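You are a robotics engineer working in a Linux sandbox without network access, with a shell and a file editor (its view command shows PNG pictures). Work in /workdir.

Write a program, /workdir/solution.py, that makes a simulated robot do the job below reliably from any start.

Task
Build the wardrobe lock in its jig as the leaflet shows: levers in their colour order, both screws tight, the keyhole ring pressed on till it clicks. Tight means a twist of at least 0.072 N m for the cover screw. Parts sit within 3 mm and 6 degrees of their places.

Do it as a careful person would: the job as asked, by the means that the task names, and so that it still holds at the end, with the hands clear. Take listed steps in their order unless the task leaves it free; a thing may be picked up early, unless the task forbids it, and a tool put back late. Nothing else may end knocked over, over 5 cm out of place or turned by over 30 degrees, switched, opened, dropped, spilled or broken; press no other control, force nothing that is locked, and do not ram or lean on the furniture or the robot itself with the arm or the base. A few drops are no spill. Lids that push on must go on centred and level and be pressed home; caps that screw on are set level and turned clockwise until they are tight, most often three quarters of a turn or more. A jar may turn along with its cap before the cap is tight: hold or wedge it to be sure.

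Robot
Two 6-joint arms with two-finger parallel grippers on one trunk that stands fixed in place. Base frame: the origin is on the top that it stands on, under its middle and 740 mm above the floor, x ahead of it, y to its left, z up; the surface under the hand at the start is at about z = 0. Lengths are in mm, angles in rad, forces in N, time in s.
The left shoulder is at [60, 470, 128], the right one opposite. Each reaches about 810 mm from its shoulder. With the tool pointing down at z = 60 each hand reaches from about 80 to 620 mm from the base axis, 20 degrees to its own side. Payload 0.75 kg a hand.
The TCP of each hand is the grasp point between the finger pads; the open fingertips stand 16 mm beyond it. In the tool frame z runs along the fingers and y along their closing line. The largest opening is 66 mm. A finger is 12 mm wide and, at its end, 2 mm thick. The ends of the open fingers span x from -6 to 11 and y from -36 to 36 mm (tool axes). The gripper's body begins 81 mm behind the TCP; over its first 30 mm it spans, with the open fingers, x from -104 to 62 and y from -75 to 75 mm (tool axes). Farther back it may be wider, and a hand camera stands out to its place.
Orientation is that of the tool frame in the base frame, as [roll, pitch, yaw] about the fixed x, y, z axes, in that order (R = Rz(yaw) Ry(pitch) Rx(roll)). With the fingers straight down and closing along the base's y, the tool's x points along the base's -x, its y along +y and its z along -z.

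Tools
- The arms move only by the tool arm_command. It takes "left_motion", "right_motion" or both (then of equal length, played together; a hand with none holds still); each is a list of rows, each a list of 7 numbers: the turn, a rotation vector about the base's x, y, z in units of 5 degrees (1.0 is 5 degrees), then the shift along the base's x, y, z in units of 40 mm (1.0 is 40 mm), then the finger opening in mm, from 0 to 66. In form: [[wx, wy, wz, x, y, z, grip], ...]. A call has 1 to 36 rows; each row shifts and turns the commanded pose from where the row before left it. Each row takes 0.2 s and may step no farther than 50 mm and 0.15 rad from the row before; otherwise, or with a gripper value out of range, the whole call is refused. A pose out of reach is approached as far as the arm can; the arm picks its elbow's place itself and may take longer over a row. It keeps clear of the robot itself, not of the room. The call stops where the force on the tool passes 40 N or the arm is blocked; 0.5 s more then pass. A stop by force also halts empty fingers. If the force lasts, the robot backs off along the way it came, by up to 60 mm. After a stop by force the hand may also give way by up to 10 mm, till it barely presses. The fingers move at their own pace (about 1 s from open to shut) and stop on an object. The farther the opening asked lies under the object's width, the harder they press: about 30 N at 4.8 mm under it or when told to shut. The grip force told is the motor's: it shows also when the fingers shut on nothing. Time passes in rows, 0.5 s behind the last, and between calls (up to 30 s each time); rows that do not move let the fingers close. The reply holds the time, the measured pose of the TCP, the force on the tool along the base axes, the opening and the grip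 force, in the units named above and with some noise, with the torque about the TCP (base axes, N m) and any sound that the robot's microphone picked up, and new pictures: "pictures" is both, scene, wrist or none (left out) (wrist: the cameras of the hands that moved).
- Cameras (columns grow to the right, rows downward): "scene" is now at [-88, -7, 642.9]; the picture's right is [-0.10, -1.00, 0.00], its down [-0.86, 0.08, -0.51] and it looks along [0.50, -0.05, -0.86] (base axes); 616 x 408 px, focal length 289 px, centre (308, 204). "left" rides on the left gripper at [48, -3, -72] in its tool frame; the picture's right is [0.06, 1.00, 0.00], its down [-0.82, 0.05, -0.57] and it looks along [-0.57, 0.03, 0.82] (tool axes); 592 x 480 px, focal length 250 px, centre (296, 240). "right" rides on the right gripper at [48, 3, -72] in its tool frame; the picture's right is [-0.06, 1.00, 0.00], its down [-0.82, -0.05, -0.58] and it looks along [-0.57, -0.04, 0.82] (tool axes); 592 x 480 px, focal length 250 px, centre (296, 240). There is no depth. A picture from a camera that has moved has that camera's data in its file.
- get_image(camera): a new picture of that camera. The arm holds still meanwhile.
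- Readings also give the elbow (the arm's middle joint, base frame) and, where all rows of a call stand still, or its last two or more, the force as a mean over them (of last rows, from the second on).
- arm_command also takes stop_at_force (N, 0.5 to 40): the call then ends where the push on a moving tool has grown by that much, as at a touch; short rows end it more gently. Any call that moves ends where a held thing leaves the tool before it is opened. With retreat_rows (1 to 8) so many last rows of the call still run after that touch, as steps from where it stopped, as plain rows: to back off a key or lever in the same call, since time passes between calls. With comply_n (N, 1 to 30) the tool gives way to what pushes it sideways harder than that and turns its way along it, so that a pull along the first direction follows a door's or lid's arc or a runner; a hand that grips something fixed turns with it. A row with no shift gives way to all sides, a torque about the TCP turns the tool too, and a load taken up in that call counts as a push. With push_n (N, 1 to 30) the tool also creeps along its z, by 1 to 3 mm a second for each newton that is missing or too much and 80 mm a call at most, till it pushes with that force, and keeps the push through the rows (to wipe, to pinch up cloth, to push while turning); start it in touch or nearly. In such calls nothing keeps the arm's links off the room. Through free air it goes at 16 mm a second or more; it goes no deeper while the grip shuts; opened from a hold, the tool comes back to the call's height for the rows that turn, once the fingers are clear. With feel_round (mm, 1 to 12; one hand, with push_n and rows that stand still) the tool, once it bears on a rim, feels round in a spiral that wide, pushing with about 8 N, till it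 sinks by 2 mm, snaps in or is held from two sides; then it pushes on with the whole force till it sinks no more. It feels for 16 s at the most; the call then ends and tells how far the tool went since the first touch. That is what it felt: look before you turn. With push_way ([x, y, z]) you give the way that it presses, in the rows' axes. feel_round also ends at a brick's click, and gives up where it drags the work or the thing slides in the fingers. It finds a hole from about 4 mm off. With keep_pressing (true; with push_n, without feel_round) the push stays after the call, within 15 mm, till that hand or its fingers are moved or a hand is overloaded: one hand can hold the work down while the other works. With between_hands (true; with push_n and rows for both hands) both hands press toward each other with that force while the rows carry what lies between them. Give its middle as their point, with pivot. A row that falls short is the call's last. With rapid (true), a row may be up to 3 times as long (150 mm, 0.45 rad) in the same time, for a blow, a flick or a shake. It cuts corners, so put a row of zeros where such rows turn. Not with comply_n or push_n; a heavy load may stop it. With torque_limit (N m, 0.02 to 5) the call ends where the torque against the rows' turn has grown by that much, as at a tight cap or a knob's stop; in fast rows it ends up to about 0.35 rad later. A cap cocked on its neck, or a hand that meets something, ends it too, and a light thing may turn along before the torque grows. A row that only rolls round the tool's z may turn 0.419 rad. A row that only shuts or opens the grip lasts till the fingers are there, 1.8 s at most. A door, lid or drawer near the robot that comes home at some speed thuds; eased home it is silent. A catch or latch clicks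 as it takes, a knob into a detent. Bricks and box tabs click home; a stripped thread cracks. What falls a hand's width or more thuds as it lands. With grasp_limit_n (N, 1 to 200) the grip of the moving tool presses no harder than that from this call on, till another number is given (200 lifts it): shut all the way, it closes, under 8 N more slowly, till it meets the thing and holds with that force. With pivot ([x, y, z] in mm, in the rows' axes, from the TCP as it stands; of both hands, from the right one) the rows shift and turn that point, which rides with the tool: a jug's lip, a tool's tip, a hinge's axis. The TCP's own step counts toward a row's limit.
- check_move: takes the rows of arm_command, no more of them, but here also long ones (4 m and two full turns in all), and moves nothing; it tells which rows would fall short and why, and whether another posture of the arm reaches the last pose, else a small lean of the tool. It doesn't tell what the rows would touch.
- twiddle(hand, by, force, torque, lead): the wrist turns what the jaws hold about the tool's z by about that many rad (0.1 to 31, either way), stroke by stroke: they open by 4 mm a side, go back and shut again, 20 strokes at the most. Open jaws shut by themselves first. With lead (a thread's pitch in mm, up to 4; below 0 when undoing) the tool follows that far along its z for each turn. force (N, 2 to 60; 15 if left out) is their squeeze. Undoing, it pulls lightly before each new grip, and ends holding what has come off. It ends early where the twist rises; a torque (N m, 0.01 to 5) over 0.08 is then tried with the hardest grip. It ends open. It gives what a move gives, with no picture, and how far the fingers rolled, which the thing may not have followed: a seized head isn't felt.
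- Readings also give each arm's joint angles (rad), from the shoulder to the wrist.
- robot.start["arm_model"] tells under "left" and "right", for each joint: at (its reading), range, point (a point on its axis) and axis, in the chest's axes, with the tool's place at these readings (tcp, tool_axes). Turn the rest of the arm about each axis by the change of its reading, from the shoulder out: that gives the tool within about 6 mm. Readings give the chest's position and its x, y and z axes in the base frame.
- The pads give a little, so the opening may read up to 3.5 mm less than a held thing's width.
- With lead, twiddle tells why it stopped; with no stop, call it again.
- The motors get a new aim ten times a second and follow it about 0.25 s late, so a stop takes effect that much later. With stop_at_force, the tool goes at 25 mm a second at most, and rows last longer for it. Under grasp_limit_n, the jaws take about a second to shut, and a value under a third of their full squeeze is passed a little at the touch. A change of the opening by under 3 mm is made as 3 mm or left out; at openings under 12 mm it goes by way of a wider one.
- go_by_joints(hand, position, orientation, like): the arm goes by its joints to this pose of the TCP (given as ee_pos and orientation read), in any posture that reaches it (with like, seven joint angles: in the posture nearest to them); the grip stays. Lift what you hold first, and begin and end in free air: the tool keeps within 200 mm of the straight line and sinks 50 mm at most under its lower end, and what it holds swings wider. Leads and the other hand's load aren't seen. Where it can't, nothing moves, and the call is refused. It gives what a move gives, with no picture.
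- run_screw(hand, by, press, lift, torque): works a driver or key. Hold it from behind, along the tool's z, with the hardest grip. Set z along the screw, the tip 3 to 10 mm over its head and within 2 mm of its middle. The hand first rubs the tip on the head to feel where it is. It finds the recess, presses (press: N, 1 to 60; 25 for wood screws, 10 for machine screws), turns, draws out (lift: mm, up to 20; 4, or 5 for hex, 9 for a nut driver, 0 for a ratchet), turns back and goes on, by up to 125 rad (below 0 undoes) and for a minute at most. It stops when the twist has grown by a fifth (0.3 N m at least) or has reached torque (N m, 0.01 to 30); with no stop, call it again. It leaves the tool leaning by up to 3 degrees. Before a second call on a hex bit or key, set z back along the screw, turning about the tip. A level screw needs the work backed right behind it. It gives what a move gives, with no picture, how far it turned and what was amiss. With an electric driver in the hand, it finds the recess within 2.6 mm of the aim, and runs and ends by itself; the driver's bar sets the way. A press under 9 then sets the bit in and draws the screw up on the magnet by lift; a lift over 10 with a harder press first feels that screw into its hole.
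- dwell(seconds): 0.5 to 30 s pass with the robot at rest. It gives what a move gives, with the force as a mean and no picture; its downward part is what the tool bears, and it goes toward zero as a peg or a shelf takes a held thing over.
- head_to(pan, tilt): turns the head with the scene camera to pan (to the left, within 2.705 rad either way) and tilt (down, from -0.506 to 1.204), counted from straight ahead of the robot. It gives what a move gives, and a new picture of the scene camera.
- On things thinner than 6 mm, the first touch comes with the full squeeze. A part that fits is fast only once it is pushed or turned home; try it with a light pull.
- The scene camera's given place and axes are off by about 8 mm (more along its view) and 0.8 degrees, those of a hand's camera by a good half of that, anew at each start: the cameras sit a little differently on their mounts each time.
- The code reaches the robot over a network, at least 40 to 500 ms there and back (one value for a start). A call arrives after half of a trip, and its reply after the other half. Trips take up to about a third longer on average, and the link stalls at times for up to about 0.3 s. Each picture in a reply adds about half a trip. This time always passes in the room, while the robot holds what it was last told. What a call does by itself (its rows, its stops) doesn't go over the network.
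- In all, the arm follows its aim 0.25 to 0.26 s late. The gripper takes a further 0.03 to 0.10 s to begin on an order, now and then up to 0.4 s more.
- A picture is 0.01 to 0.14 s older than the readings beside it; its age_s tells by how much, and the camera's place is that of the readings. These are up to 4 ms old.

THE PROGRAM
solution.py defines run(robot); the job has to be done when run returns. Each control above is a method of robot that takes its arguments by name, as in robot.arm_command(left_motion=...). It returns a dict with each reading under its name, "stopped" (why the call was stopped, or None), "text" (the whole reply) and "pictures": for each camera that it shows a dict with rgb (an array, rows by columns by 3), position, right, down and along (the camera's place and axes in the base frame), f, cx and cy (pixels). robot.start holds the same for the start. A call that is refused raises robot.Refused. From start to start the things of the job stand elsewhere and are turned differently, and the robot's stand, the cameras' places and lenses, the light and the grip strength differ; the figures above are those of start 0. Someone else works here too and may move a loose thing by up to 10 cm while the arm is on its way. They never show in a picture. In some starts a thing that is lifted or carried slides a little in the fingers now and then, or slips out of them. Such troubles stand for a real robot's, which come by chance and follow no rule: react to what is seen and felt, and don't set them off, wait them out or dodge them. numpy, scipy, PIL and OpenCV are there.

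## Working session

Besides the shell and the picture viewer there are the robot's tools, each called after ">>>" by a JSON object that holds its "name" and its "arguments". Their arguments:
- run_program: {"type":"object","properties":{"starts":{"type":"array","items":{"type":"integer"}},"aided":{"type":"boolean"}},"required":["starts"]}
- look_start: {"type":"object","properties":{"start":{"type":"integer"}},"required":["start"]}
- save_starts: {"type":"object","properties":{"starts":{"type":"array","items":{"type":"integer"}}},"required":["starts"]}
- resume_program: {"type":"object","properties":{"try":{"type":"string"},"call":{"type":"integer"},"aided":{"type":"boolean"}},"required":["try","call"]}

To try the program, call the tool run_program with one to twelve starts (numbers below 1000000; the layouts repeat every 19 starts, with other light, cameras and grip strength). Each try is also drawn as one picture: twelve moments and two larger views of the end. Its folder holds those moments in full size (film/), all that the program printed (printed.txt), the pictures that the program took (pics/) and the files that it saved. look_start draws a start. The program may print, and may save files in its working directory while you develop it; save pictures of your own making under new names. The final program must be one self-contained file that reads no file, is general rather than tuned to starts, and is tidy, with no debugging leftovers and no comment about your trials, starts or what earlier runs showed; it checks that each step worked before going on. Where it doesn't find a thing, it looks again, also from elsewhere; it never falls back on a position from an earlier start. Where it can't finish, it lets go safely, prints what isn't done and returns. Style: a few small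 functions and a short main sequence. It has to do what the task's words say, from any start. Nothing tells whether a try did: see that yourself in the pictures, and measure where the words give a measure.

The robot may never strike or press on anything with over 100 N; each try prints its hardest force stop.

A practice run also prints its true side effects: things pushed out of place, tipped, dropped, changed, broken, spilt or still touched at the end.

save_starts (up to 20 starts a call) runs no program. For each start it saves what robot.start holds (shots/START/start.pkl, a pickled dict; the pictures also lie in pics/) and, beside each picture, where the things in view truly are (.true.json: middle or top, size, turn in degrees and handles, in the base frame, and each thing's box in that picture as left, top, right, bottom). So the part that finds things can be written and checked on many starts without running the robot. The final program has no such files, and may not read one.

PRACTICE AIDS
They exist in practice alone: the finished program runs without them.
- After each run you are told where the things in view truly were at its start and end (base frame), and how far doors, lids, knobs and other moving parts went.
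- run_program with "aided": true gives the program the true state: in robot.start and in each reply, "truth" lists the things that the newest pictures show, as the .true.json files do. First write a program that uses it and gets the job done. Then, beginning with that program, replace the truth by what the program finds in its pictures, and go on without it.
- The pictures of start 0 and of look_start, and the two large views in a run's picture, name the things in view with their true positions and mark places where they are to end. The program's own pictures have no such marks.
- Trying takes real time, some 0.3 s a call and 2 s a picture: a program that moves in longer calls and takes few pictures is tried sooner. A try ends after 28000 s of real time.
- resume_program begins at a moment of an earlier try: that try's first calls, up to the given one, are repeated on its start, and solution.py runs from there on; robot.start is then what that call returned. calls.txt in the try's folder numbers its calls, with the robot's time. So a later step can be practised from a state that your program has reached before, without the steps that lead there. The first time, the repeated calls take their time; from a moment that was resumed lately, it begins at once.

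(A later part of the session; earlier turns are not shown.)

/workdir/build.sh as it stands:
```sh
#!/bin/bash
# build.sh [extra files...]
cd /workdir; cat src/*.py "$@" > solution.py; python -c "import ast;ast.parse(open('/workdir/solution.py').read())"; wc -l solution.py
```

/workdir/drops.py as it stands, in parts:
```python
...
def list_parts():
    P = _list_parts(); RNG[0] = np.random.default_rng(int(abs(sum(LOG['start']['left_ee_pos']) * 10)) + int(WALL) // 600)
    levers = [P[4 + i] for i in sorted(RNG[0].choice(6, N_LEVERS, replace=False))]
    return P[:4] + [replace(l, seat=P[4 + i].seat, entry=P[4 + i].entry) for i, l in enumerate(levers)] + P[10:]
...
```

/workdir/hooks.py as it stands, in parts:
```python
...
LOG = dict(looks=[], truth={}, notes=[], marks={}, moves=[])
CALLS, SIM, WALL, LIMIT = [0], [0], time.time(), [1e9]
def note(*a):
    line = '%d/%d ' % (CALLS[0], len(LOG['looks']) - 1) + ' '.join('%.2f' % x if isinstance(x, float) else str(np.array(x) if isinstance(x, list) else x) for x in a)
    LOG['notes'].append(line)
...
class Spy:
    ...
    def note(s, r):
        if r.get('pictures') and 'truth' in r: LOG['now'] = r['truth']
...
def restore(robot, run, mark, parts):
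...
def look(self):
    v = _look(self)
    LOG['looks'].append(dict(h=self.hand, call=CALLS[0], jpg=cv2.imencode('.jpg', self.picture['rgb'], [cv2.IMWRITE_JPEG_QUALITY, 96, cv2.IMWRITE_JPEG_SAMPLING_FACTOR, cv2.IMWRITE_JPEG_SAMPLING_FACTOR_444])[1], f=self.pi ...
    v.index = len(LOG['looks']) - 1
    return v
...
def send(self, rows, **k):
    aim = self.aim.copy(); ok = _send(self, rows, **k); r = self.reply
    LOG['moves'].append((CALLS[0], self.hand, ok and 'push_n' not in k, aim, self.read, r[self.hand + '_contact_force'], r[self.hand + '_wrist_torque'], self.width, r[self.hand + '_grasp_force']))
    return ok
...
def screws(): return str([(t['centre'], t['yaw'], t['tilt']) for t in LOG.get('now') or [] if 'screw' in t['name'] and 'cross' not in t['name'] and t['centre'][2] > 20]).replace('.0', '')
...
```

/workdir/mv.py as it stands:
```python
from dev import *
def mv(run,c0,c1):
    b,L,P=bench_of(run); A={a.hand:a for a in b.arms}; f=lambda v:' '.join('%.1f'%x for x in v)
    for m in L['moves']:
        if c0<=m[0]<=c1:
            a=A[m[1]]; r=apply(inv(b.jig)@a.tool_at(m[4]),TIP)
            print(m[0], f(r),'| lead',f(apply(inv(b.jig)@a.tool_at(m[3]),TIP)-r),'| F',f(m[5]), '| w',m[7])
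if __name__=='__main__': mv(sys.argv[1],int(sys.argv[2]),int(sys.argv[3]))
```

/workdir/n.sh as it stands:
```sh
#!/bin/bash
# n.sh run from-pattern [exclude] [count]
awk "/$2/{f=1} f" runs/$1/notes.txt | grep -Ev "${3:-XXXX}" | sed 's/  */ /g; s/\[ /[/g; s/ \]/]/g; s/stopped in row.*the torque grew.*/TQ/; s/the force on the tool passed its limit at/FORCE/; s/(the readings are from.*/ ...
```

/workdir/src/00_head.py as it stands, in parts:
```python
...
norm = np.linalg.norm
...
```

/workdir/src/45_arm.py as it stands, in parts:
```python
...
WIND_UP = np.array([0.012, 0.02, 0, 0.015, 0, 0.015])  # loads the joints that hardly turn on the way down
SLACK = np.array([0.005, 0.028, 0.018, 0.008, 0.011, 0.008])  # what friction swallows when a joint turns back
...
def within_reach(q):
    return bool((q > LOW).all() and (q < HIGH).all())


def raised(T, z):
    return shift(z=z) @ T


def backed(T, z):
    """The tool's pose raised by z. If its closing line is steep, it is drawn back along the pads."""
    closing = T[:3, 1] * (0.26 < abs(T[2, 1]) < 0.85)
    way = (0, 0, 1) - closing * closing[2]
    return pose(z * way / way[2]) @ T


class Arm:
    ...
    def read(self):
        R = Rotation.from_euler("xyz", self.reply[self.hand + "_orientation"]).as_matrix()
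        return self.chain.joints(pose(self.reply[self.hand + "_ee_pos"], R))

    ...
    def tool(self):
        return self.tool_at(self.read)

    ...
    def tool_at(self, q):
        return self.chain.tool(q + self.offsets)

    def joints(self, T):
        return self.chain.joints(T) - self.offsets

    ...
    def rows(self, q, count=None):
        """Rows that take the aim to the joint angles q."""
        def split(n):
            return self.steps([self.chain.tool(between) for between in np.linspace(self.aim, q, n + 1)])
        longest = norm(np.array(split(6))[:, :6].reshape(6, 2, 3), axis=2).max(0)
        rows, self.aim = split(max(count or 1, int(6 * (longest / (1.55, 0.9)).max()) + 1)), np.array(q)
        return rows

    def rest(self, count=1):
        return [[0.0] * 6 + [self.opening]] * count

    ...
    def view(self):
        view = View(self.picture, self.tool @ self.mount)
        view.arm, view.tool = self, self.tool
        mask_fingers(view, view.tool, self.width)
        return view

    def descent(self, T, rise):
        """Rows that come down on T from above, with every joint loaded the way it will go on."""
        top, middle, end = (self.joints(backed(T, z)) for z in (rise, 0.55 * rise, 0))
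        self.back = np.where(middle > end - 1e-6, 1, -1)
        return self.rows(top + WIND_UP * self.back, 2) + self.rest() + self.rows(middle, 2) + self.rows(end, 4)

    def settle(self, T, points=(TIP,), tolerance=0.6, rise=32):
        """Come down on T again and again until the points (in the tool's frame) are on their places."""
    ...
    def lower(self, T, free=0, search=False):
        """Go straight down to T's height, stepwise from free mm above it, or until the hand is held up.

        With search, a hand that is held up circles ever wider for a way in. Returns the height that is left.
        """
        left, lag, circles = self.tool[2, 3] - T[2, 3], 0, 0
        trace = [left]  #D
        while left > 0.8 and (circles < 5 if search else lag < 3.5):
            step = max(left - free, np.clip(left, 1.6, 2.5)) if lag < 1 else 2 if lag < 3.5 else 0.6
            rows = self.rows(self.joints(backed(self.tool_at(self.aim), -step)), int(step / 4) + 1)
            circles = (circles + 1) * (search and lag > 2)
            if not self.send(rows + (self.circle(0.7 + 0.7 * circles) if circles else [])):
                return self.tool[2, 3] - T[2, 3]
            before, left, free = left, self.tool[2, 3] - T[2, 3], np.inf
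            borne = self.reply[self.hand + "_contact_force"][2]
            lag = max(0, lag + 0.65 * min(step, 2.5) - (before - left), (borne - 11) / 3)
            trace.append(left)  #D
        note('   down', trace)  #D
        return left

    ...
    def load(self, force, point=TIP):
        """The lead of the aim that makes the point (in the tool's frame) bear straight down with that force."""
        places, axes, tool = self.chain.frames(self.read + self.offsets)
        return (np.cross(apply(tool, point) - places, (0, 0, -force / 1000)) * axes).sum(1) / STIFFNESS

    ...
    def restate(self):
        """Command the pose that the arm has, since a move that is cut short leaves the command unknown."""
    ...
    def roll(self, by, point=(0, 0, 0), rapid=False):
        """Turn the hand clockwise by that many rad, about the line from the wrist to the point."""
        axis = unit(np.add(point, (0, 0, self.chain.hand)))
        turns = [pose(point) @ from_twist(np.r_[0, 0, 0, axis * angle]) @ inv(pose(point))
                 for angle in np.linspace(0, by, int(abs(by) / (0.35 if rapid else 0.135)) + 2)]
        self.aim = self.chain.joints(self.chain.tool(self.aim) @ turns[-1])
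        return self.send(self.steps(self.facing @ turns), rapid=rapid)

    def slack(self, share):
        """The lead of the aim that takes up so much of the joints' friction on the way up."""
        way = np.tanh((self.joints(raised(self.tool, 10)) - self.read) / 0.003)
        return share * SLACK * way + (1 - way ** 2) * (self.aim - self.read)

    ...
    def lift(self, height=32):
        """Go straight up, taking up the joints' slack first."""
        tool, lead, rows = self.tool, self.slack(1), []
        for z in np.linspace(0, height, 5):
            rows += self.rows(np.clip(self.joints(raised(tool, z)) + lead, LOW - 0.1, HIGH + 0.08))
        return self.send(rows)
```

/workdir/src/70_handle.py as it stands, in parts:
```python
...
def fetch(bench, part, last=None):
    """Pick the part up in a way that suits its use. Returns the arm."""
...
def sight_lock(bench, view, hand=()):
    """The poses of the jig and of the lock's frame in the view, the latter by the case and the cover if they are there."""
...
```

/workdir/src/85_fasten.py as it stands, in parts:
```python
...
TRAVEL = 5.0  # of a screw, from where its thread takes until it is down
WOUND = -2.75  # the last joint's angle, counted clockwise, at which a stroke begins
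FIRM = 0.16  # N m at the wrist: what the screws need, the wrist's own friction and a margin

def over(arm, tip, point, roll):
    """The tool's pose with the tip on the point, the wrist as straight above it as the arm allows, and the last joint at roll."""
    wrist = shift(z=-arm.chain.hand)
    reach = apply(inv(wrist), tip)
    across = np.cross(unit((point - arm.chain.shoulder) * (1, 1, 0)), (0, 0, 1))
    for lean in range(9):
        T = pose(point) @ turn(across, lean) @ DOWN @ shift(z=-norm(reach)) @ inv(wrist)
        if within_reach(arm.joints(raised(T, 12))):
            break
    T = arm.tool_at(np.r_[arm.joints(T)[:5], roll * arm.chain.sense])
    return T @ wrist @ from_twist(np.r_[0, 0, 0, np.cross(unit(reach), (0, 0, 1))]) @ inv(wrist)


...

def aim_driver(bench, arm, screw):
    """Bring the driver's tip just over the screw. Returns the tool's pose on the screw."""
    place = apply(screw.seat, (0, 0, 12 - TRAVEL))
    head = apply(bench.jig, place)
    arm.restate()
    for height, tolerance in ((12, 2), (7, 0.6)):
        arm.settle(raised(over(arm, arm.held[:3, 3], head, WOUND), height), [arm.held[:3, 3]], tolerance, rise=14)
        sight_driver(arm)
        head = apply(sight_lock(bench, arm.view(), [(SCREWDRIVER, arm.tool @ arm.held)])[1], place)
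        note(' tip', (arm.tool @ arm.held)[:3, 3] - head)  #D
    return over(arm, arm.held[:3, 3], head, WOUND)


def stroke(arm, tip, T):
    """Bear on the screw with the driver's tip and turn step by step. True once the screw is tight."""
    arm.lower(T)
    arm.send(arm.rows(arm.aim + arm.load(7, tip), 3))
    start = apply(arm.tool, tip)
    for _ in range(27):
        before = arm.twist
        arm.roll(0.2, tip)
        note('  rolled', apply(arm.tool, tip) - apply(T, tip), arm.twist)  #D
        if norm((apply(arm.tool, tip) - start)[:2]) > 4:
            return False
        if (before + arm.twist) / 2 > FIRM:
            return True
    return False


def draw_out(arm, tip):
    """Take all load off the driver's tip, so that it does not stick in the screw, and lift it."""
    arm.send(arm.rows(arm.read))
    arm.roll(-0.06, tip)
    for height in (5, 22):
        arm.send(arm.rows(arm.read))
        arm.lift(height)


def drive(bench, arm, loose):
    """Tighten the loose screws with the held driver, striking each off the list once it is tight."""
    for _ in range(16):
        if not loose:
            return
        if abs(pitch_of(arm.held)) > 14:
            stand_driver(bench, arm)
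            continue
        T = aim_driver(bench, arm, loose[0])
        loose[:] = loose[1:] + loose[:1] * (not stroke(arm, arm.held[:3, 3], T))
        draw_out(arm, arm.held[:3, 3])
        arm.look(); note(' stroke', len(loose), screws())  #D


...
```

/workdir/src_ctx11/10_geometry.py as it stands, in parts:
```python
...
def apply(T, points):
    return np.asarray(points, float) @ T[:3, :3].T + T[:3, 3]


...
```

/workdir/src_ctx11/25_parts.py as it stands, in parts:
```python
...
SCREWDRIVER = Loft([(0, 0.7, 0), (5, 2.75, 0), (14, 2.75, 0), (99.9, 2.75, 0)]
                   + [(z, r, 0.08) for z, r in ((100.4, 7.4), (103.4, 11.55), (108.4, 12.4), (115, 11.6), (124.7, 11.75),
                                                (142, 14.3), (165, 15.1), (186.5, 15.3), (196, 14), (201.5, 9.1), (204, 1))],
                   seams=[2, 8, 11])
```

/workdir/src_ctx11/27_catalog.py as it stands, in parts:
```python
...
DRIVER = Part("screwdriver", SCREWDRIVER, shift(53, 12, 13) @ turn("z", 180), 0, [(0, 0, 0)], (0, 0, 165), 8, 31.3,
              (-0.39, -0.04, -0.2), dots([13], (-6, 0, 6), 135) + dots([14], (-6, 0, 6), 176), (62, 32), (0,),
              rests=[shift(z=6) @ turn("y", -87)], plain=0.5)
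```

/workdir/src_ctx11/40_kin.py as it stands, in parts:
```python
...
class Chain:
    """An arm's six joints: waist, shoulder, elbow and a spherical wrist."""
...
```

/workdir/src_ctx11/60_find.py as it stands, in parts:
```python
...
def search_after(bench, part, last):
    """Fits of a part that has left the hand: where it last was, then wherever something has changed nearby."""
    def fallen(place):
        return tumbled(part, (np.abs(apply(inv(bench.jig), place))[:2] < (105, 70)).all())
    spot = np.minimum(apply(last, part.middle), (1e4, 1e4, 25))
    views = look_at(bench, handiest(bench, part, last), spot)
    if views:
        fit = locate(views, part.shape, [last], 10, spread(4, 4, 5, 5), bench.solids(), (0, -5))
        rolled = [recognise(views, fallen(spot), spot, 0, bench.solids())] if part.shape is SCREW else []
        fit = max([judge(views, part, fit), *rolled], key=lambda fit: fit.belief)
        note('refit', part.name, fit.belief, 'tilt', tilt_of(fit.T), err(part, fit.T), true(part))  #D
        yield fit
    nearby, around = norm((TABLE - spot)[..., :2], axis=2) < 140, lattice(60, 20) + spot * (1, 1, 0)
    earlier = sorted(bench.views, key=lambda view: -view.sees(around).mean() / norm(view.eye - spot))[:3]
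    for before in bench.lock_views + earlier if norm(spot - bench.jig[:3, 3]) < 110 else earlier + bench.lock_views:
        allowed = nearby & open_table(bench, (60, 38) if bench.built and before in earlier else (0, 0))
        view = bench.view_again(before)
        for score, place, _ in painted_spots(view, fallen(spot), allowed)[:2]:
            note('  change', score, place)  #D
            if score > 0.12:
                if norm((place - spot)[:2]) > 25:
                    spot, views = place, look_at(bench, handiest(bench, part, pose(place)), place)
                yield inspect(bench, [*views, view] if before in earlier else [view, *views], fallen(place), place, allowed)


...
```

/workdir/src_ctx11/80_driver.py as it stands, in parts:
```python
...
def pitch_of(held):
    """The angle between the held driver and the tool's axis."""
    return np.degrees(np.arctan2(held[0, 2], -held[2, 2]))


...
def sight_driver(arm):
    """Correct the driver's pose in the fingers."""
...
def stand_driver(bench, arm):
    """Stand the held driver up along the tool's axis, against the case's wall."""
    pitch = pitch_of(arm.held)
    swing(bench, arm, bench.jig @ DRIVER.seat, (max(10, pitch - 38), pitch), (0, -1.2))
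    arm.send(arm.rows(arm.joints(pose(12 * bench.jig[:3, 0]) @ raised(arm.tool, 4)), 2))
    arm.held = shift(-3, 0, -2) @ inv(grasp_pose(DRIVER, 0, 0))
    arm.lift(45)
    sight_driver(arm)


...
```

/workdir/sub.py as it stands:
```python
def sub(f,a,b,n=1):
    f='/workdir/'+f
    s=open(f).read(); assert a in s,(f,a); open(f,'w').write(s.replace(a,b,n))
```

```bash
cd /workdir && grep -h "left the tool" runs/063_start14/notes.txt | head -1; grep -h "passed its limit" runs/063_start14/notes.txt | head -1; python - <<'E'
from sub import sub
sub('src/85_fasten.py','''    for height, tolerance in ((12, 2), (7, 0.6)):
        arm.settle(raised(over(arm, arm.held[:3, 3], head, WOUND), height), [arm.held[:3, 3]], tolerance, rise=14)
        sight_driver(arm)
        head = apply(sight_lock(bench, arm.view(), [(SCREWDRIVER, arm.tool @ arm.held)])[1], place)
        note(' tip', (arm.tool @ arm.held)[:3, 3] - head)  #D
''','''    for height, tolerance in ((12, 2), (7, 0.6), (7, 0.6)):
        arm.settle(raised(over(arm, arm.held[:3, 3], head, WOUND), height), [arm.held[:3, 3]], tolerance, rise=14)
        sight_driver(arm)
        head = apply(sight_lock(bench, arm.view(), [(SCREWDRIVER, arm.tool @ arm.held)])[1], place)
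        note(' tip', (arm.tool @ arm.held)[:3, 3] - head)  #D
        if tolerance < 1 and norm(((arm.tool @ arm.held)[:3, 3] - head)[:2]) < 1.1:
            break
''')
E
cat > exp.py <<'E'


def _run(robot):
    parts = list_parts(); LIMIT[0] = 1e9
    bench = restore(robot, '063_start11', 'second screw secured', parts)
    arm = fetch(bench, DRIVER); stand_driver(bench, arm); t = time.time()
    for i in range(12):
        T = aim_driver(bench, arm, parts[12 - i % 2]); tip = arm.held[:3, 3]
        def at(): return apply(arm.tool, tip) - apply(T, tip)
        out = [at()]; arm.lower(T); out.append(at())
        arm.send(arm.rows(arm.aim + arm.load(7, tip), 3) if i < 4 else arm.rows(arm.read + arm.load(6, tip), 2)); out.append(at())
        for k in range(9):
            arm.roll(0.2, tip); out += [at()] * (k % 3 == 0 or arm.twist > 0.12) + [arm.twist]
            if arm.twist > 0.12: break
        draw_out(arm, tip); arm.look(); note('TRY', *out, at(), screws())
        if time.time() - t > 600: break
E
./build.sh hooks.py exp.py
```

```text
685/119    !! arm_command stopped in row 6 (right hand): the held thing left the tool; the commanded pose is now the measured one []
319/72    !! arm_command stopped in row 4 (right hand): the force on the tool passed its limit at 40 N (the readings are from after the stop); the commanded pose is now the measured one []
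2093 solution.py
```

>>> {"name": "resume_program", "arguments": {"try": "063_start11", "call": 522, "aided": true}}

```text
start 11: the program ran to its end; ended at 1297 s after 38 calls; force stops 1, the hardest at 40 N; side effects: lock driver is still touched; picture: runs/065_start11/film.png
truly, at the start (base frame, mm): lock case middle [268.0, -181.0, 27.0], turned -146.0 degrees; lock bolt middle [363.0, -189.0, 31.0], turned -90.0 degrees; guide sleeve middle [488.0, 88.0, 9.0], turned -96.0 degrees; key barrel middle [203.0, 160.0, 14.0], turned 97.0 degrees; red lock lever middle [406.0, 311.0, 23.0], turned -92.0 degrees; white lock lever middle [282.0, 208.0, 23.0], turned -90.0 degrees; blue lock lever middle [347.0, 309.0, 23.0], turned -84.0 degrees; purple lock lever middle [401.0, 203.0, 23.0], turned -91.0 degrees; green lock lever middle [280.0, 308.0, 23.0], turned -90.0 degrees; black lock lever middle [341.0, 208.0, 23.0], turned -90.0 degrees; lock cover middle [429.0, -193.0, 23.0], turned -91.0 degrees; cover screw middle [492.0, 256.0, 4.0], turned -82.0 degrees; keyhole ring middle [508.0, -236.0, 4.0], turned -108.0 degrees; lock leaflet middle [629.0, 31.0, 133.0], turned -90.0 degrees; cross screwdriver middle [251.0, -364.0, 15.0], turned 7.0 degrees; new spring middle [293.0, 560.0, 20.0], turned -90.0 degrees
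truly, at the end (base frame, mm): lock case middle [304.0, 21.0, 27.0], turned -90.0 degrees; lock bolt middle [313.0, 33.0, 24.0], turned -90.0 degrees; key barrel middle [287.0, 21.0, 29.0], turned 144.0 degrees; red lock lever middle [406.0, 311.0, 23.0], turned -92.0 degrees; white lock lever middle [282.0, 208.0, 23.0], turned -90.0 degrees; blue lock lever middle [347.0, 309.0, 23.0], turned -84.0 degrees; purple lock lever middle [401.0, 203.0, 23.0], turned -91.0 degrees; green lock lever middle [280.0, 308.0, 23.0], turned -90.0 degrees; black lock lever middle [341.0, 208.0, 23.0], turned -90.0 degrees; lock cover middle [304.0, 21.0, 34.0], turned -90.0 degrees; cover screw middle [286.0, -20.0, 32.0], turned -133.0 degrees; cover screw middle [285.0, 62.0, 32.0], turned 151.0 degrees; keyhole ring middle [508.0, -236.0, 4.0], turned -108.0 degrees; cross screwdriver middle [281.0, 47.0, 139.0], turned 114.0 degrees; new spring middle [293.0, 560.0, 20.0], turned -90.0 degrees; bridge plate middle [333.0, 740.0, 92.0], turned -90.0 degrees
Traceback (most recent call last):
  File "solution.py", line 2070, in run
    try: _run(Spy(robot))
         ~~~~^^^^^^^^^^^^
  File "solution.py", line 2090, in _run
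    arm.roll(0.2, tip); out += [at()] * (k % 3 == 0 or arm.twist > 0.12) + [arm.twist]
                               ~~~~~~~^~~~~~~~~~~~~~~~~~~~~~~~~~~~~~~~~~
TypeError: can't multiply sequence by non-int of type 'numpy.bool'

cpu 8 looks 21 calls 38
```

```bash
cd /workdir; ./n.sh 065_start11 "swung" | cut -c1-150; sed -i 's/(k % 3 == 0 or arm.twist > 0.12)/int(k % 3 == 0 or arm.twist > 0.12)/' exp.py; ./build.sh hooks.py exp.py; python mv.py 065_start11 14 38 | head -12
```

```text
16/17 swung [5.2 -1.8 7.5 -0.5 1.2 0.5] 31.60
20/18 driver 0.67 220 [-7.1 -0.7 170.8] [1.2 -0. 6.]
21/18 restated [0.6 10.6 -8.4 -1.3 5.4 0.2]
27/18 settle 6 [0.3 -0.1 -7.4]
28/19 driver 0.70 218 [-12.2 0.2 169.7] [1.3 0. 5.3]
28/19 tip [-4.2 -4.3 5.6]
30/19 settle 2 [0.1 -0.1 -1.]
31/20 driver 0.66 218 [-12.2 -0.2 169.7] [1.4 0. 5.3]
31/20 tip [-0.1 0.5 6.1]
35/20 down [6.1 4.8 4.5 4.5 4.4]
2093 solution.py
14 219.1 11.7 103.9 | lead -1.7 0.3 2.6 | F 0.3 3.1 5.2 | w 31.0
15 217.7 11.6 77.4 | lead -0.3 0.4 -0.9 | F 0.4 1.0 4.9 | w 31.0
16 58.2 13.7 162.5 | lead -5.4 -1.7 7.5 | F -9.5 -19.6 -7.7 | w 31.6
17 57.1 13.8 162.5 | lead -4.3 -1.8 7.5 | F -10.6 -21.1 -8.0 | w 31.0
18 65.6 13.7 158.5 | lead 3.5 0.1 8.0 | F 9.5 18.2 11.6 | w 31.0
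19 65.2 15.9 188.8 | lead -0.5 0.5 7.3 | F -13.1 -19.7 -11.1 | w 31.0
22 -25.9 -20.3 184.9 | lead 0.2 -0.2 6.8 | F -3.1 -5.4 3.0 | w 31.0
23 -26.9 -21.9 184.8 | lead 1.2 1.4 6.9 | F 7.2 21.3 14.5 | w 31.0
24 -27.4 -21.2 184.4 | lead 1.7 0.7 7.3 | F 8.0 21.9 13.5 | w 31.0
25 -27.5 -19.3 181.0 | lead 1.8 -1.2 10.7 | F 9.1 25.8 9.8 | w 31.0
26 -27.0 -19.7 181.1 | lead 1.2 -0.8 10.6 | F 9.8 26.0 9.1 | w 31.0
27 -26.7 -19.5 184.4 | lead 1.0 -1.0 7.3 | F 11.3 27.1 9.5 | w 31.0
```

```bash
cd /workdir && ./n.sh 065_start11 "inspect" XXX 8| cut -c1-150; python mv.py 065_start11 6 13; python mv.py 065_start11 29 38; grep -n "force\|stop" runs/065_start11/calls.txt | tail -3 | cut -c1-200; grep -h FORCE <(./n.sh 063_start11 "" XXX 5000)
```

```text
5/16 inspect screwdriver False 0.56 tilt 85.89 [-6.4 2.9 -3.6] 
5/16 plan right 3.15 103.00 [-7.6 -1.6 166.8] 31.30
7/17 hover 0.69 337 [1.3 -0.1 2.6]
8/17 settle 1 [0.1 0.4 0.3]
10/17 down [18.3 2. 0.3]
12/17 grip 0.31 31.00 [-0.3 -0.3 -0.3]
15/17 settle 1 [-0.4 -0.3 0.9]
16/17 swung [5.2 -1.8 7.5 -0.5 1.2 0.5] 31.60
6 393.2 -120.6 22.4 | lead 0.5 -0.0 0.1 | F 0.4 1.0 6.0 | w 40.6
8 393.2 -119.3 13.2 | lead 0.4 -0.1 -0.3 | F -0.3 1.5 5.5 | w 40.6
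9 393.1 -118.8 -3.1 | lead 0.1 -0.5 -0.0 | F 2.4 0.8 6.8 | w 40.6
10 393.5 -119.0 -4.8 | lead -0.3 -0.4 -0.3 | F 1.4 0.8 9.5 | w 40.6
11 393.7 -118.9 -4.8 | lead -3.5 2.8 3.8 | F -1.0 0.0 -2.0 | w 40.9
12 393.9 -119.0 -4.8 | lead -3.6 3.0 3.8 | F -2.8 -1.7 0.0 | w 31.0
13 393.5 -120.1 36.3 | lead -5.0 5.5 7.2 | F 0.1 0.1 -10.2 | w 31.0
29 -28.8 -17.0 184.2 | lead 0.6 -0.3 1.4 | F 5.2 15.5 2.3 | w 31.0
30 -28.6 -16.8 184.7 | lead 0.4 -0.5 1.0 | F 10.4 29.1 8.9 | w 31.0
32 -28.1 -17.5 183.4 | lead -0.5 0.8 -4.8 | F 8.8 26.9 11.0 | w 31.0
33 -27.6 -17.7 183.1 | lead -1.0 0.9 -7.0 | F 10.1 25.3 11.2 | w 31.0
34 -26.8 -17.9 183.1 | lead -1.9 1.1 -9.0 | F 9.9 24.1 11.9 | w 31.0
35 -26.3 -18.0 183.0 | lead -2.3 1.2 -11.0 | F 8.9 24.1 12.4 | w 31.0
36 -25.7 -18.3 182.1 | lead -1.6 1.0 -21.7 | F 8.0 20.9 16.6 | w 31.0
37 -24.0 -16.6 182.0 | lead -1.7 0.6 -21.7 | F 7.2 19.7 15.7 | w 31.0
38 -21.2 -16.5 182.3 | lead -2.6 1.3 -22.2 | F -5.4 -13.6 -6.3 | w 31.0
44/15 !! arm_command stopped in row 16 (right hand): FORCE 40 N 
```

```bash
cd /workdir && python - <<'E'
from sub import sub
sub('src/45_arm.py','''    def descent(self, T, rise):
        """Rows that come down on T from above, with every joint loaded the way it will go on."""
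        top, middle, end = (self.joints(backed(T, z)) for z in (rise, 0.55 * rise, 0))
        self.back = np.where(middle > end - 1e-6, 1, -1)
        return self.rows(top + WIND_UP * self.back, 2) + self.rest() + self.rows(middle, 2) + self.rows(end, 4)
''','''    def above(self, T, z):
        """The joint angles that hold the tool z above T. With a long tool the arm is too stretched for any joint but the shoulder to do that."""
        if self.held is None or self.held[2, 3] < 150:
            return self.joints(backed(T, z))
        return self.joints(T) - np.array([0, 1, 0.01, 0, 0, 0]) * z / norm((T[:3, 3] - self.chain.shoulder)[:2])

    def descent(self, T, rise):
        """Rows that come down on T from above, with every joint loaded the way it will go on."""
        top, middle, end = (self.above(T, z) for z in (rise, 0.55 * rise, 0))
        self.back = np.where(middle > end - 1e-6, 1, -1)
        top += self.back * np.maximum(WIND_UP, 1.8 * SLACK - np.abs(top - end))
        return self.rows(top, 2) + self.rest() + self.rows(middle, 2) + self.rows(end, 4)
''')
sub('src/45_arm.py','self.rows(self.joints(backed(self.tool_at(self.aim), -step)), int','self.rows(self.above(self.tool_at(self.aim), -step), int')
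sub('src/45_arm.py','(self.joints(raised(self.tool, 10)) - self.read)','(self.above(self.tool, 10) - self.read)')
sub('src/45_arm.py','np.clip(self.joints(raised(tool, z)) + lead','np.clip(self.above(tool, z) + lead')
s=open('src/85_fasten.py').read()
a=s.index('def aim_driver'); b=s.index('def stroke')
s=s[:a]+'''def aim_driver(bench, arm, screw):
    """Bring the driver's tip just over the screw. Returns the tool's pose on the screw."""
    place = apply(screw.seat, (0, 0, 12 - TRAVEL))
    T = over(arm, arm.held[:3, 3], apply(bench.jig, place), WOUND)
    arm.restate()
    for height, tolerance in ((18, 2), (10, 0.6), (10, 0.6)):
        arm.settle(arm.tool_at(arm.above(T, height)), [arm.held[:3, 3]], tolerance)
        sight_driver(arm)
        head = apply(sight_lock(bench, arm.view(), [(SCREWDRIVER, arm.tool @ arm.held)])[1], place)
        T = over(arm, arm.held[:3, 3], head, WOUND)
        landing = arm.tool_at(arm.above(arm.tool, (T - arm.tool)[2, 3])) @ arm.held
        note(' tip', landing[:3, 3] - head)  #D
        if tolerance < 1 and norm(landing[:3, 3] - head) < 1.1:
            break
    return T


'''+s[b:]
open('src/85_fasten.py','w').write(s)
sub('src/85_fasten.py','for height in (5, 22):','for height in (5, 25):')
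sub('src/85_fasten.py','if within_reach(arm.joints(raised(T, 12))):','if within_reach(arm.above(T, 12)):')
E
./build.sh hooks.py exp.py; ./n.sh 063_start11 "done survey" XXX 8 | cut -c1-120;  python mv.py 063_start11 41 46
```

```text
2102 solution.py
58/21 ==== done survey wall 113 cpu 10 sim 188
63/23 inspect case False 0.79 tilt 0.28 [-5.8 3.5 0.4] 
63/23 plan right 0.07 -0.00 [-0. 0. 9.] 58
65/24 hover 0.79 641 [-0. 0.1 0.1]
66/24 settle 1 [-0.1 0.9 -0.]
68/24 down [18. 2. -0.3]
70/24 grip -0.30 57.10 [1. 0.1 0.4]
73/25 held 0.78 600 [0. -0. 0.1 0. -0.1 0.1] [([301, 19, 44], -90, 0)]
42 171.3 189.3 168.0 | lead -0.1 -1.5 12.2 | F 11.4 7.9 4.2 | w 66.1
44 475.3 91.7 225.7 | lead 46.2 -6.7 -35.0 | F -7.2 0.9 -4.4 | w 66.1
```

>>> {"name": "resume_program", "arguments": {"try": "063_start11", "call": 522, "aided": true}}

```text
start 11: the program ran to its end; ended at 1818 s after 386 calls; force stops 0; side effects: lock driver is still touched; picture: runs/066_start11/film.png
truly, at the start (base frame, mm): lock case middle [268.0, -181.0, 27.0], turned -146.0 degrees; lock bolt middle [363.0, -189.0, 31.0], turned -90.0 degrees; guide sleeve middle [488.0, 88.0, 9.0], turned -96.0 degrees; key barrel middle [203.0, 160.0, 14.0], turned 97.0 degrees; red lock lever middle [406.0, 311.0, 23.0], turned -92.0 degrees; white lock lever middle [282.0, 208.0, 23.0], turned -90.0 degrees; blue lock lever middle [347.0, 309.0, 23.0], turned -84.0 degrees; purple lock lever middle [401.0, 203.0, 23.0], turned -91.0 degrees; green lock lever middle [280.0, 308.0, 23.0], turned -90.0 degrees; black lock lever middle [341.0, 208.0, 23.0], turned -90.0 degrees; lock cover middle [429.0, -193.0, 23.0], turned -91.0 degrees; cover screw middle [492.0, 256.0, 4.0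], turned -82.0 degrees; keyhole ring middle [508.0, -236.0, 4.0], turned -108.0 degrees; lock leaflet middle [629.0, 31.0, 133.0], turned -90.0 degrees; cross screwdriver middle [251.0, -364.0, 15.0], turned 7.0 degrees; new spring middle [293.0, 560.0, 20.0], turned -90.0 degrees
truly, at the end (base frame, mm): lock case middle [303.0, 20.0, 27.0], turned -89.0 degrees; lock bolt middle [312.0, 33.0, 24.0], turned -89.0 degrees; key barrel middle [286.0, 20.0, 29.0], turned 148.0 degrees; red lock lever middle [406.0, 311.0, 23.0], turned -92.0 degrees; white lock lever middle [282.0, 208.0, 23.0], turned -90.0 degrees; blue lock lever middle [347.0, 309.0, 23.0], turned -84.0 degrees; purple lock lever middle [401.0, 203.0, 23.0], turned -91.0 degrees; green lock lever middle [280.0, 308.0, 23.0], turned -90.0 degrees; black lock lever middle [341.0, 208.0, 23.0], turned -90.0 degrees; lock cover middle [303.0, 21.0, 34.0], turned -89.0 degrees; cover screw middle [286.0, -21.0, 32.0], turned -149.0 degrees; cover screw middle [284.0, 61.0, 32.0], turned 148.0 degrees; keyhole ring middle [508.0, -236.0, 4.0], turned -108.0 degrees; cross screwdriver middle [279.0, -32.0, 132.0], turned 124.0 degrees; new spring middle [293.0, 560.0, 20.0], turned -90.0 degrees; bridge plate middle [333.0, 740.0, 92.0], turned -90.0 degrees
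cpu 34 looks 63 calls 386
```

```bash
cd /workdir; ./n.sh 066_start11 "swung" "restated" 70 | sed 's/\[(\[/[/; s/, /,/g'
```

```text
16/17 swung [5.5 -2.1 7.4 -0.3 1.3 0.2] 31.60
20/18 driver 0.65 219 [-8.5 -1.2 170.9] [1.2 -0.1 6.2]
23/18 settle 2 [-0.1 1.9 3.1]
24/19 driver 0.72 219 [-8.7 -0.6 170.6] [1.6 -0. 5.9]
24/19 tip [-1.4 0.8 -0.2]
28/19 settle 4 [0.2 0.5 1.8]
29/20 driver 0.71 220 [-10.5 -0.2 174.8] [0.6 -0. 10.1]
29/20 tip [-0.2 0.2 0.]
33/20 down [7.4 3.8 3.8 3.8 3.8]
44/21 TRY [0.2 1.3 7.8] [0.3 1.6 4.] [0.5 1.7 3.9] [0.7 1.6 4.] 0.05 0.07 [2.3 0.9 3.7] 0.12 [4.4 2.8 27.4] [286,-20,32],-133,0),([285,62,32],150,0)]
47/21 settle 2 [-0.2 -0.8 -0.9]
48/22 driver 0.69 213 [-16.1 0.4 173.8] [0.8 0. 9.7]
48/22 tip [-4.2 -5.2 0.]
53/22 settle 5 [-0.2 -0.2 -0.7]
54/23 driver 0.69 216 [-16.5 0.2 173.5] [1. 0. 9.5]
54/23 tip [-0.4 0.3 -0.1]
58/23 down [9.4 6.5 6.5 6.4 6.6]
70/24 TRY [0.3 1.8 9.3] [0.2 2. 6.6] [2.3 3.6 6.] [2.2 3.4 6.4] 0.07 0.04 0.07 [3.8 0.9 3.5] 0.15 [4.8 2.6 23.1] [286,-20,32],-140,0),([285,62,32],150,0)]
73/24 settle 2 [-0.7 -2.1 -2.7]
74/25 driver 0.65 212 [-21.1 1.3 172.4] [0.9 0. 8.8]
74/25 tip [-4.8 -5.9 -0.4]
77/25 settle 3 [0.2 -0.2 -0.1]
78/26 driver 0.66 217 [-20.3 1.8 172.6] [0.8 -0.1 9.]
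78/26 tip [1.2 0.3 -0.1]
83/26 settle 5 [0.3 0.3 -1.7]
84/27 driver 0.66 216 [-20.3 1.5 172.7] [0.7 -0. 9.1]
84/27 tip [-0.1 0.4 -0.]
88/27 down [8.4 5.5 5.4 5.5 5.3]
105/28 TRY [0.4 1.6 8.6] [2.4 3. 5.6] [2. 2.4 5.5] [1.5 1.5 5.5] 0.06 0.03 0.04 [2.9 1.3 5.3] -0.01 0.05 0.05 [4. -0. 4.9] 0.04 -0.04 0.00 [6.7 0. 28.3] [286,-21,32],
108/28 settle 2 [1.1 -0.1 -0.1]
109/29 driver 0.61 184 [-28.9 0.2 169.6] [1.4 0. 7.4]
109/29 tip [-6.6 -5. 0.3]
114/29 settle 5 [-0.7 0.2 2.]
115/30 driver 0.65 191 [-28.6 -0.7 170.5] [0.9 -0.1 8.1]
115/30 tip [-1. 0.9 -0.1]
121/30 settle 6 [-0. -1.9 -0.]
122/31 driver 0.62 184 [-29. -1. 170.] [1.1 -0. 7.8]
122/31 tip [-0.7 -1.8 0.]
126/31 down [10.2 3.5 3.4 2.8 2.8]
135/32 TRY [0.1 -0.2 10.] [1.4 1.1 2.7] [1.4 1.2 2.7] [3. 1.9 2.6] 0.17 [3.4 5. 18.1] [286,-21,32],-150,0),([285,61,32],150,0)]
138/32 settle 2 [0.3 1.2 -1.3]
139/33 driver 0.60 180 [-31.1 0.7 169.8] [1.1 -0. 8.]
139/33 tip [-0.9 -1.3 -0.2]
143/33 settle 4 [0.3 0.1 0.8]
144/34 driver 0.64 174 [-31.9 -0.9 169.4] [1.2 -0. 7.8]
144/34 tip [-1. -0.6 -0.1]
149/34 settle 5 [0.2 0. -2.9]
150/35 driver 0.63 174 [-31.9 1.3 169.6] [1. -0. 8.]
150/35 tip [1.3 -0.1 -0.1]
154/35 down [7.3 5.9 5.9 5.5 5.5]
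170/36 TRY [1.7 1. 7.3] [3.3 2.8 5.5] [3.2 2.7 5.5] [3.5 2.1 5.8] -0.00 0.04 0.10 [3.4 2.1 4.7] 0.03 -0.08 0.08 [4. 0.4 1.7] -0.07 [4.5 -0.3 0.7] 0.16 [3.1 -2. 22.9] [2
173/36 settle 2 [-0. 0.5 1.2]
174/37 driver 0.87 66 [-60.1 -4.1 161.] [-1.7 -0.4 6.7]
174/37 tip [-25.6 -14.4 3.1]
179/37 settle 5 [0.7 0.4 1.5]
180/38 driver 0.87 67 [-60.5 -4.2 160.6] [-1.7 -0.4 6.5]
180/38 tip [0. -1.3 -0.1]
186/38 settle 6 [0.1 1.2 2.1]
187/39 driver 0.88 66 [-60.1 -4.3 160.9] [-1.7 -0.4 6.6]
187/39 tip [0.1 2.3 -0.1]
191/39 down [12.3 5.1 5. 5.1 5.]
208/40 TRY [1.2 4.3 11.6] [2. 3.3 4.7] [3.6 4.2 4.4] [2. 7.8 4.2] -0.09 -0.06 0.02 [3.6 4.5 4.3] -0.08 -0.17 -0.10 [7.2 4.8 4.] -0.07 -0.01 -0.01 [3.8 -4.5 6.] [286,-2
211/40 settle 2 [-0.4 -0.1 1.2]
212/41 driver 0.79 52 [-59.7 -4.7 160.2] [-0.7 -0.2 6.2]
212/41 tip [-1.4 0.5 -0.2]
216/41 settle 4 [0.3 0.3 1.2]
217/42 driver 0.83 65 [-57.5 -4.7 161.3] [-0.6 -0.2 6.5]
217/42 tip [1.9 1.9 -0.2]
220/42 settle 3 [0.1 0.2 2.4]
221/43 driver 0.86 65 [-57.9 -4.6 161.1] [-0.6 -0.2 6.4]
```

```bash
cd /workdir && python - <<'E'
from sub import sub
sub('src/80_driver.py','(0, -1.2))','(0, -5))')
sub('src/85_fasten.py','''    arm.send(arm.rows(arm.aim + arm.load(7, tip), 3))
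    start = apply(arm.tool, tip)
    for _ in range(27):''','''    start = apply(arm.tool, tip)
    for _ in range(13):''')
sub('src/85_fasten.py','[:2]) > 4:','[:2]) > 6:')
sub('src/85_fasten.py','FIRM = 0.16','FIRM = 0.17')
sub('src/85_fasten.py','''range(16):
        if not loose:''','''range(28):
        if not loose:''')
sub('src/85_fasten.py','abs(pitch_of(arm.held)) > 14','abs(pitch_of(arm.held)) > 7.5')
E
cat > exp.py <<'E'


def _run(robot):
    parts = list_parts(); LIMIT[0] = 1e9
    bench = restore(robot, '063_start11', 'second screw secured', parts)
    arm = fetch(bench, DRIVER); t = time.time()
    for i in range(12):
        if abs(pitch_of(arm.held)) > 7.5: stand_driver(bench, arm)
        T = aim_driver(bench, arm, parts[12 - i % 2]); tip = arm.held[:3, 3]
        def at(): return apply(arm.tool, tip) - apply(T, tip)
        out = [tip]; arm.lower(T); out.append(at())
        for k in range(10):
            arm.roll(0.2, tip); out += [at()] * int(k % 3 == 0 or arm.twist > 0.14) + [int(100 * arm.twist)]
            if arm.twist > 0.14: break
        draw_out(arm, tip); arm.look(); note('TRY', *out, [t['yaw'] for t in LOG['now'] if t['name'] == 'cover screw'])
        if time.time() - t > 480: break
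E
./build.sh hooks.py exp.py
```

```text
2101 solution.py
```

>>> {"name": "resume_program", "arguments": {"try": "063_start11", "call": 522, "aided": true}}

```text
start 11: the program ran to its end; ended at 1600 s after 266 calls; force stops 0; side effects: lock driver is still touched; picture: runs/067_start11/film.png
truly, at the start (base frame, mm): lock case middle [268.0, -181.0, 27.0], turned -146.0 degrees; lock bolt middle [363.0, -189.0, 31.0], turned -90.0 degrees; guide sleeve middle [488.0, 88.0, 9.0], turned -96.0 degrees; key barrel middle [203.0, 160.0, 14.0], turned 97.0 degrees; red lock lever middle [406.0, 311.0, 23.0], turned -92.0 degrees; white lock lever middle [282.0, 208.0, 23.0], turned -90.0 degrees; blue lock lever middle [347.0, 309.0, 23.0], turned -84.0 degrees; purple lock lever middle [401.0, 203.0, 23.0], turned -91.0 degrees; green lock lever middle [280.0, 308.0, 23.0], turned -90.0 degrees; black lock lever middle [341.0, 208.0, 23.0], turned -90.0 degrees; lock cover middle [429.0, -193.0, 23.0], turned -91.0 degrees; cover screw middle [492.0, 256.0, 4.0], turned -82.0 degrees; keyhole ring middle [508.0, -236.0, 4.0], turned -108.0 degrees; lock leaflet middle [629.0, 31.0, 133.0], turned -90.0 degrees; cross screwdriver middle [251.0, -364.0, 15.0], turned 7.0 degrees; new spring middle [293.0, 560.0, 20.0], turned -90.0 degrees
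truly, at the end (base frame, mm): lock case middle [303.0, 20.0, 27.0], turned -90.0 degrees; lock bolt middle [312.0, 33.0, 24.0], turned -89.0 degrees; key barrel middle [286.0, 20.0, 29.0], turned 145.0 degrees; red lock lever middle [406.0, 311.0, 23.0], turned -92.0 degrees; white lock lever middle [282.0, 208.0, 23.0], turned -90.0 degrees; blue lock lever middle [347.0, 309.0, 23.0], turned -84.0 degrees; purple lock lever middle [401.0, 203.0, 23.0], turned -91.0 degrees; green lock lever middle [280.0, 308.0, 23.0], turned -90.0 degrees; black lock lever middle [341.0, 208.0, 23.0], turned -90.0 degrees; lock cover middle [303.0, 21.0, 34.0], turned -90.0 degrees; cover screw middle [285.0, -21.0, 32.0], turned -159.0 degrees; cover screw middle [284.0, 61.0, 32.0], turned 133.0 degrees; keyhole ring middle [508.0, -236.0, 4.0], turned -108.0 degrees; cross screwdriver middle [290.0, 46.0, 152.0], turned 87.0 degrees; new spring middle [293.0, 560.0, 20.0], turned -90.0 degrees; bridge plate middle [333.0, 740.0, 92.0], turned -90.0 degrees
cpu 25 looks 49 calls 266
```

```bash
cd /workdir; ./n.sh 067_start11 "swung" "restated|settle| tip |down| driver " 70 | cut -c1-5 >/dev/null; grep -E "swung|TRY|!!|\)\)" runs/067_start11/notes.txt | sed 's/  */ /g; s/\[ /[/g; s/ \]/]/g'; grep " driver " runs/067_start11/notes.txt | head -12 | sed 's/  */ /g'
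```

```text
17/17 swung [5.5 -1.7 6.5 -0.4 1.6 0.3] 31.60
52/22 TRY [1.8 -0.2 172.1] [1.8 1.9 5.4] [1.7 2. 5.5] 0 0 1 [2.1 2. 5.6] 7 6 -2 [3.1 1.9 5.4] 4 4 2 [3.5 1.4 5.3] 5 [-133. 151.]
79/25 TRY [1.4 0.1 172.1] [0.7 0.8 3.1] [1.9 1.3 3.2] 12 6 6 [2.8 0.2 3.] 1 7 6 [2.8 -0.6 3.1] 5 8 [2.3 -0.9 2.] 17 [-150. 150.]
108/28 TRY [0.1 1.7 171.8] [3.8 3.1 5.4] [4.3 2.7 5.4] 3 4 6 [5.4 1.7 5.2] 4 6 6 [6.1 1.5 1.1] 3 0 5 [6. 1.7 1.1] 3 [-150. 151.]
130/31 TRY [-1. 0.6 171.7] [0.8 -0.2 3.5] [0.8 -0.2 2.4] 11 [1. -0.4 2.4] 24 [-159. 151.]
155/34 TRY [-2.6 1. 171.4] [0.8 2.3 3.6] [1.6 2.1 3.6] 8 5 9 [2.7 0.6 3.6] 6 6 5 [2.8 -0.8 2.4] 18 [-159. 144.]
175/37 TRY [-6.6 2.5 170.9] [3.7 2.4 4.] [4.1 2. 3.7] 0 [5. 1.3 2.8] 28 [-159. 144.]
209/41 TRY [-12.5 0.9 171.9] [1.1 1.3 6.] [2.7 2.4 6.] 8 5 4 [3.9 1.7 5.8] 5 3 7 [4.3 1.2 5.7] 2 3 11 [4. -0.3 2.4] 9 [-159. 133.]
238/45 TRY [-18.6 3.4 170.8] [1.9 0.6 6.1] [3.4 1.5 5.7] 4 5 8 [4.8 0.9 5.6] 8 9 7 [5.1 0.4 1.2] 8 11 13 [3. 0.8 1.1] 4 [-159. 133.]
266/48 TRY [-25.7 3.4 169.] [1.6 2.6 6.3] [2.6 3.2 6.3] 6 0 10 [5.3 2.4 5.7] 4 -2 0 [5.1 1.6 1.6] -2 -4 4 [4.7 1.7 1.1] 0 [-159. 133.]
21/18 driver 0.69 226 [ 0.8 0.2 171.6] [ 1.9 -0.1 6.6]
25/19 driver 0.68 226 [ 1.3 0.2 171.9] [ 1.8 -0.1 6.9]
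27/20 driver 0.72 229 [ 1.7 0.1 172.1] [ 1.7 -0. 7.1]
31/21 driver 0.72 227 [ 1.8 -0.2 172.1] [ 1.7 -0. 7.1]
56/23 driver 0.74 228 [ 1.5 0.1 172.1] [1.8 0. 7.1]
59/24 driver 0.76 228 [ 1.4 0.1 172.1] [1.8 0. 7.1]
83/26 driver 0.71 226 [ -0.7 1.6 171.6] [ 1.8 -0.1 6.7]
87/27 driver 0.67 227 [ 0.1 1.7 171.8] [ 1.8 -0. 6.8]
112/29 driver 0.71 225 [ -1.2 0.9 171.6] [1.8 0. 6.6]
118/30 driver 0.70 226 [ -1. 0.6 171.7] [ 1.8 -0. 6.7]
134/32 driver 0.69 222 [ -2.9 1. 171.3] [ 1.9 -0. 6.4]
137/33 driver 0.72 223 [ -2.6 1. 171.4] [ 1.8 -0.1 6.5]
```

```bash
cd /workdir && python - <<'E'
from dev import *
import re
L=pickle.load(open('runs/067_start11/log.pkl','rb')); ch=Chain(L['start'],'right'); M={m[0]:m for m in L['moves']}
num=lambda s:np.array([float(x) for x in re.findall(r'-?\d+\.\d*',s)])
for i,n in enumerate(L['notes']):
    if ' tip ' in n and 'down' in L['notes'][i+1]:
        c0=int(n.split('/')[0])-1; c1=int(L['notes'][i+1].split('/')[0]); tr=num(L['notes'][i+2]); tip=tr[:3]
        P=[apply(ch.tool(M[c][4]),tip) for c in range(c0,c1+1) if c in M]; P=np.array(P)-P[-1]+tr[3:6]
        print('pred',num(n)[:2],' '.join('(%.1f %.1f %.1f)'%tuple(p) for p in P), ((M[c0+2][4]-M[c0][4])*1000).round())
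E
```

```text
pred [-0.6  0.3] (-0.1 1.4 8.1) (0.9 1.0 5.3) (0.9 1.0 5.3) (1.2 1.5 5.4) (1.8 1.9 5.4) [ -0.  10. -10.  -3.   5.  -0.]
pred [-0.2 -0.2] (0.6 1.4 9.7) (0.7 0.6 3.2) (0.7 0.6 3.2) (0.7 0.8 3.1) (0.7 0.8 3.1) [-0. 12.  1. -1. -2. -0.]
pred [0.8 0.3] (1.4 1.6 9.6) (2.5 1.4 5.4) (2.4 1.3 5.4) (2.5 1.5 5.4) (3.8 3.1 5.4) [ -3.  15. -14.   1.   6.  -0.]
pred [-0.  -0.9] (0.7 0.8 10.3) (0.3 -0.5 3.5) (0.4 -0.5 3.5) (0.8 -0.2 3.5) [-1. 11.  3.  0. -2. -1.]
pred [0.1 0.3] (0.7 2.0 11.5) (-0.6 1.0 3.7) (-0.6 1.0 3.7) (0.8 2.3 3.6) (0.8 2.3 3.6) [-0. 13.  0.  3.  1. -1.]
pred [0.7 0.9] (1.5 2.5 10.5) (0.6 -0.1 4.0) (1.4 0.6 4.0) (3.7 2.5 4.0) (3.7 2.4 4.0) [ -2.  19. -11.   1.  12.   0.]
pred [0.7 0.1] (1.3 1.6 10.6) (0.4 0.3 5.9) (0.4 0.3 5.9) (1.0 1.0 6.0) (1.1 1.3 6.0) [ -1.  14. -12.   2.  10.  -0.]
pred [ 1.1 -0.6] (1.9 1.0 9.8) (1.7 0.2 6.1) (1.7 0.3 6.1) (1.8 0.3 6.1) (1.9 0.6 6.1) [ 0.  3.  7. -1. -4. -0.]
pred [-0.9  0.3] (-0.3 1.9 10.7) (0.9 2.1 6.5) (0.9 2.0 6.5) (1.4 2.8 6.3) (1.6 2.6 6.3) [ 0.  5.  5. -3. -7. -0.]
```

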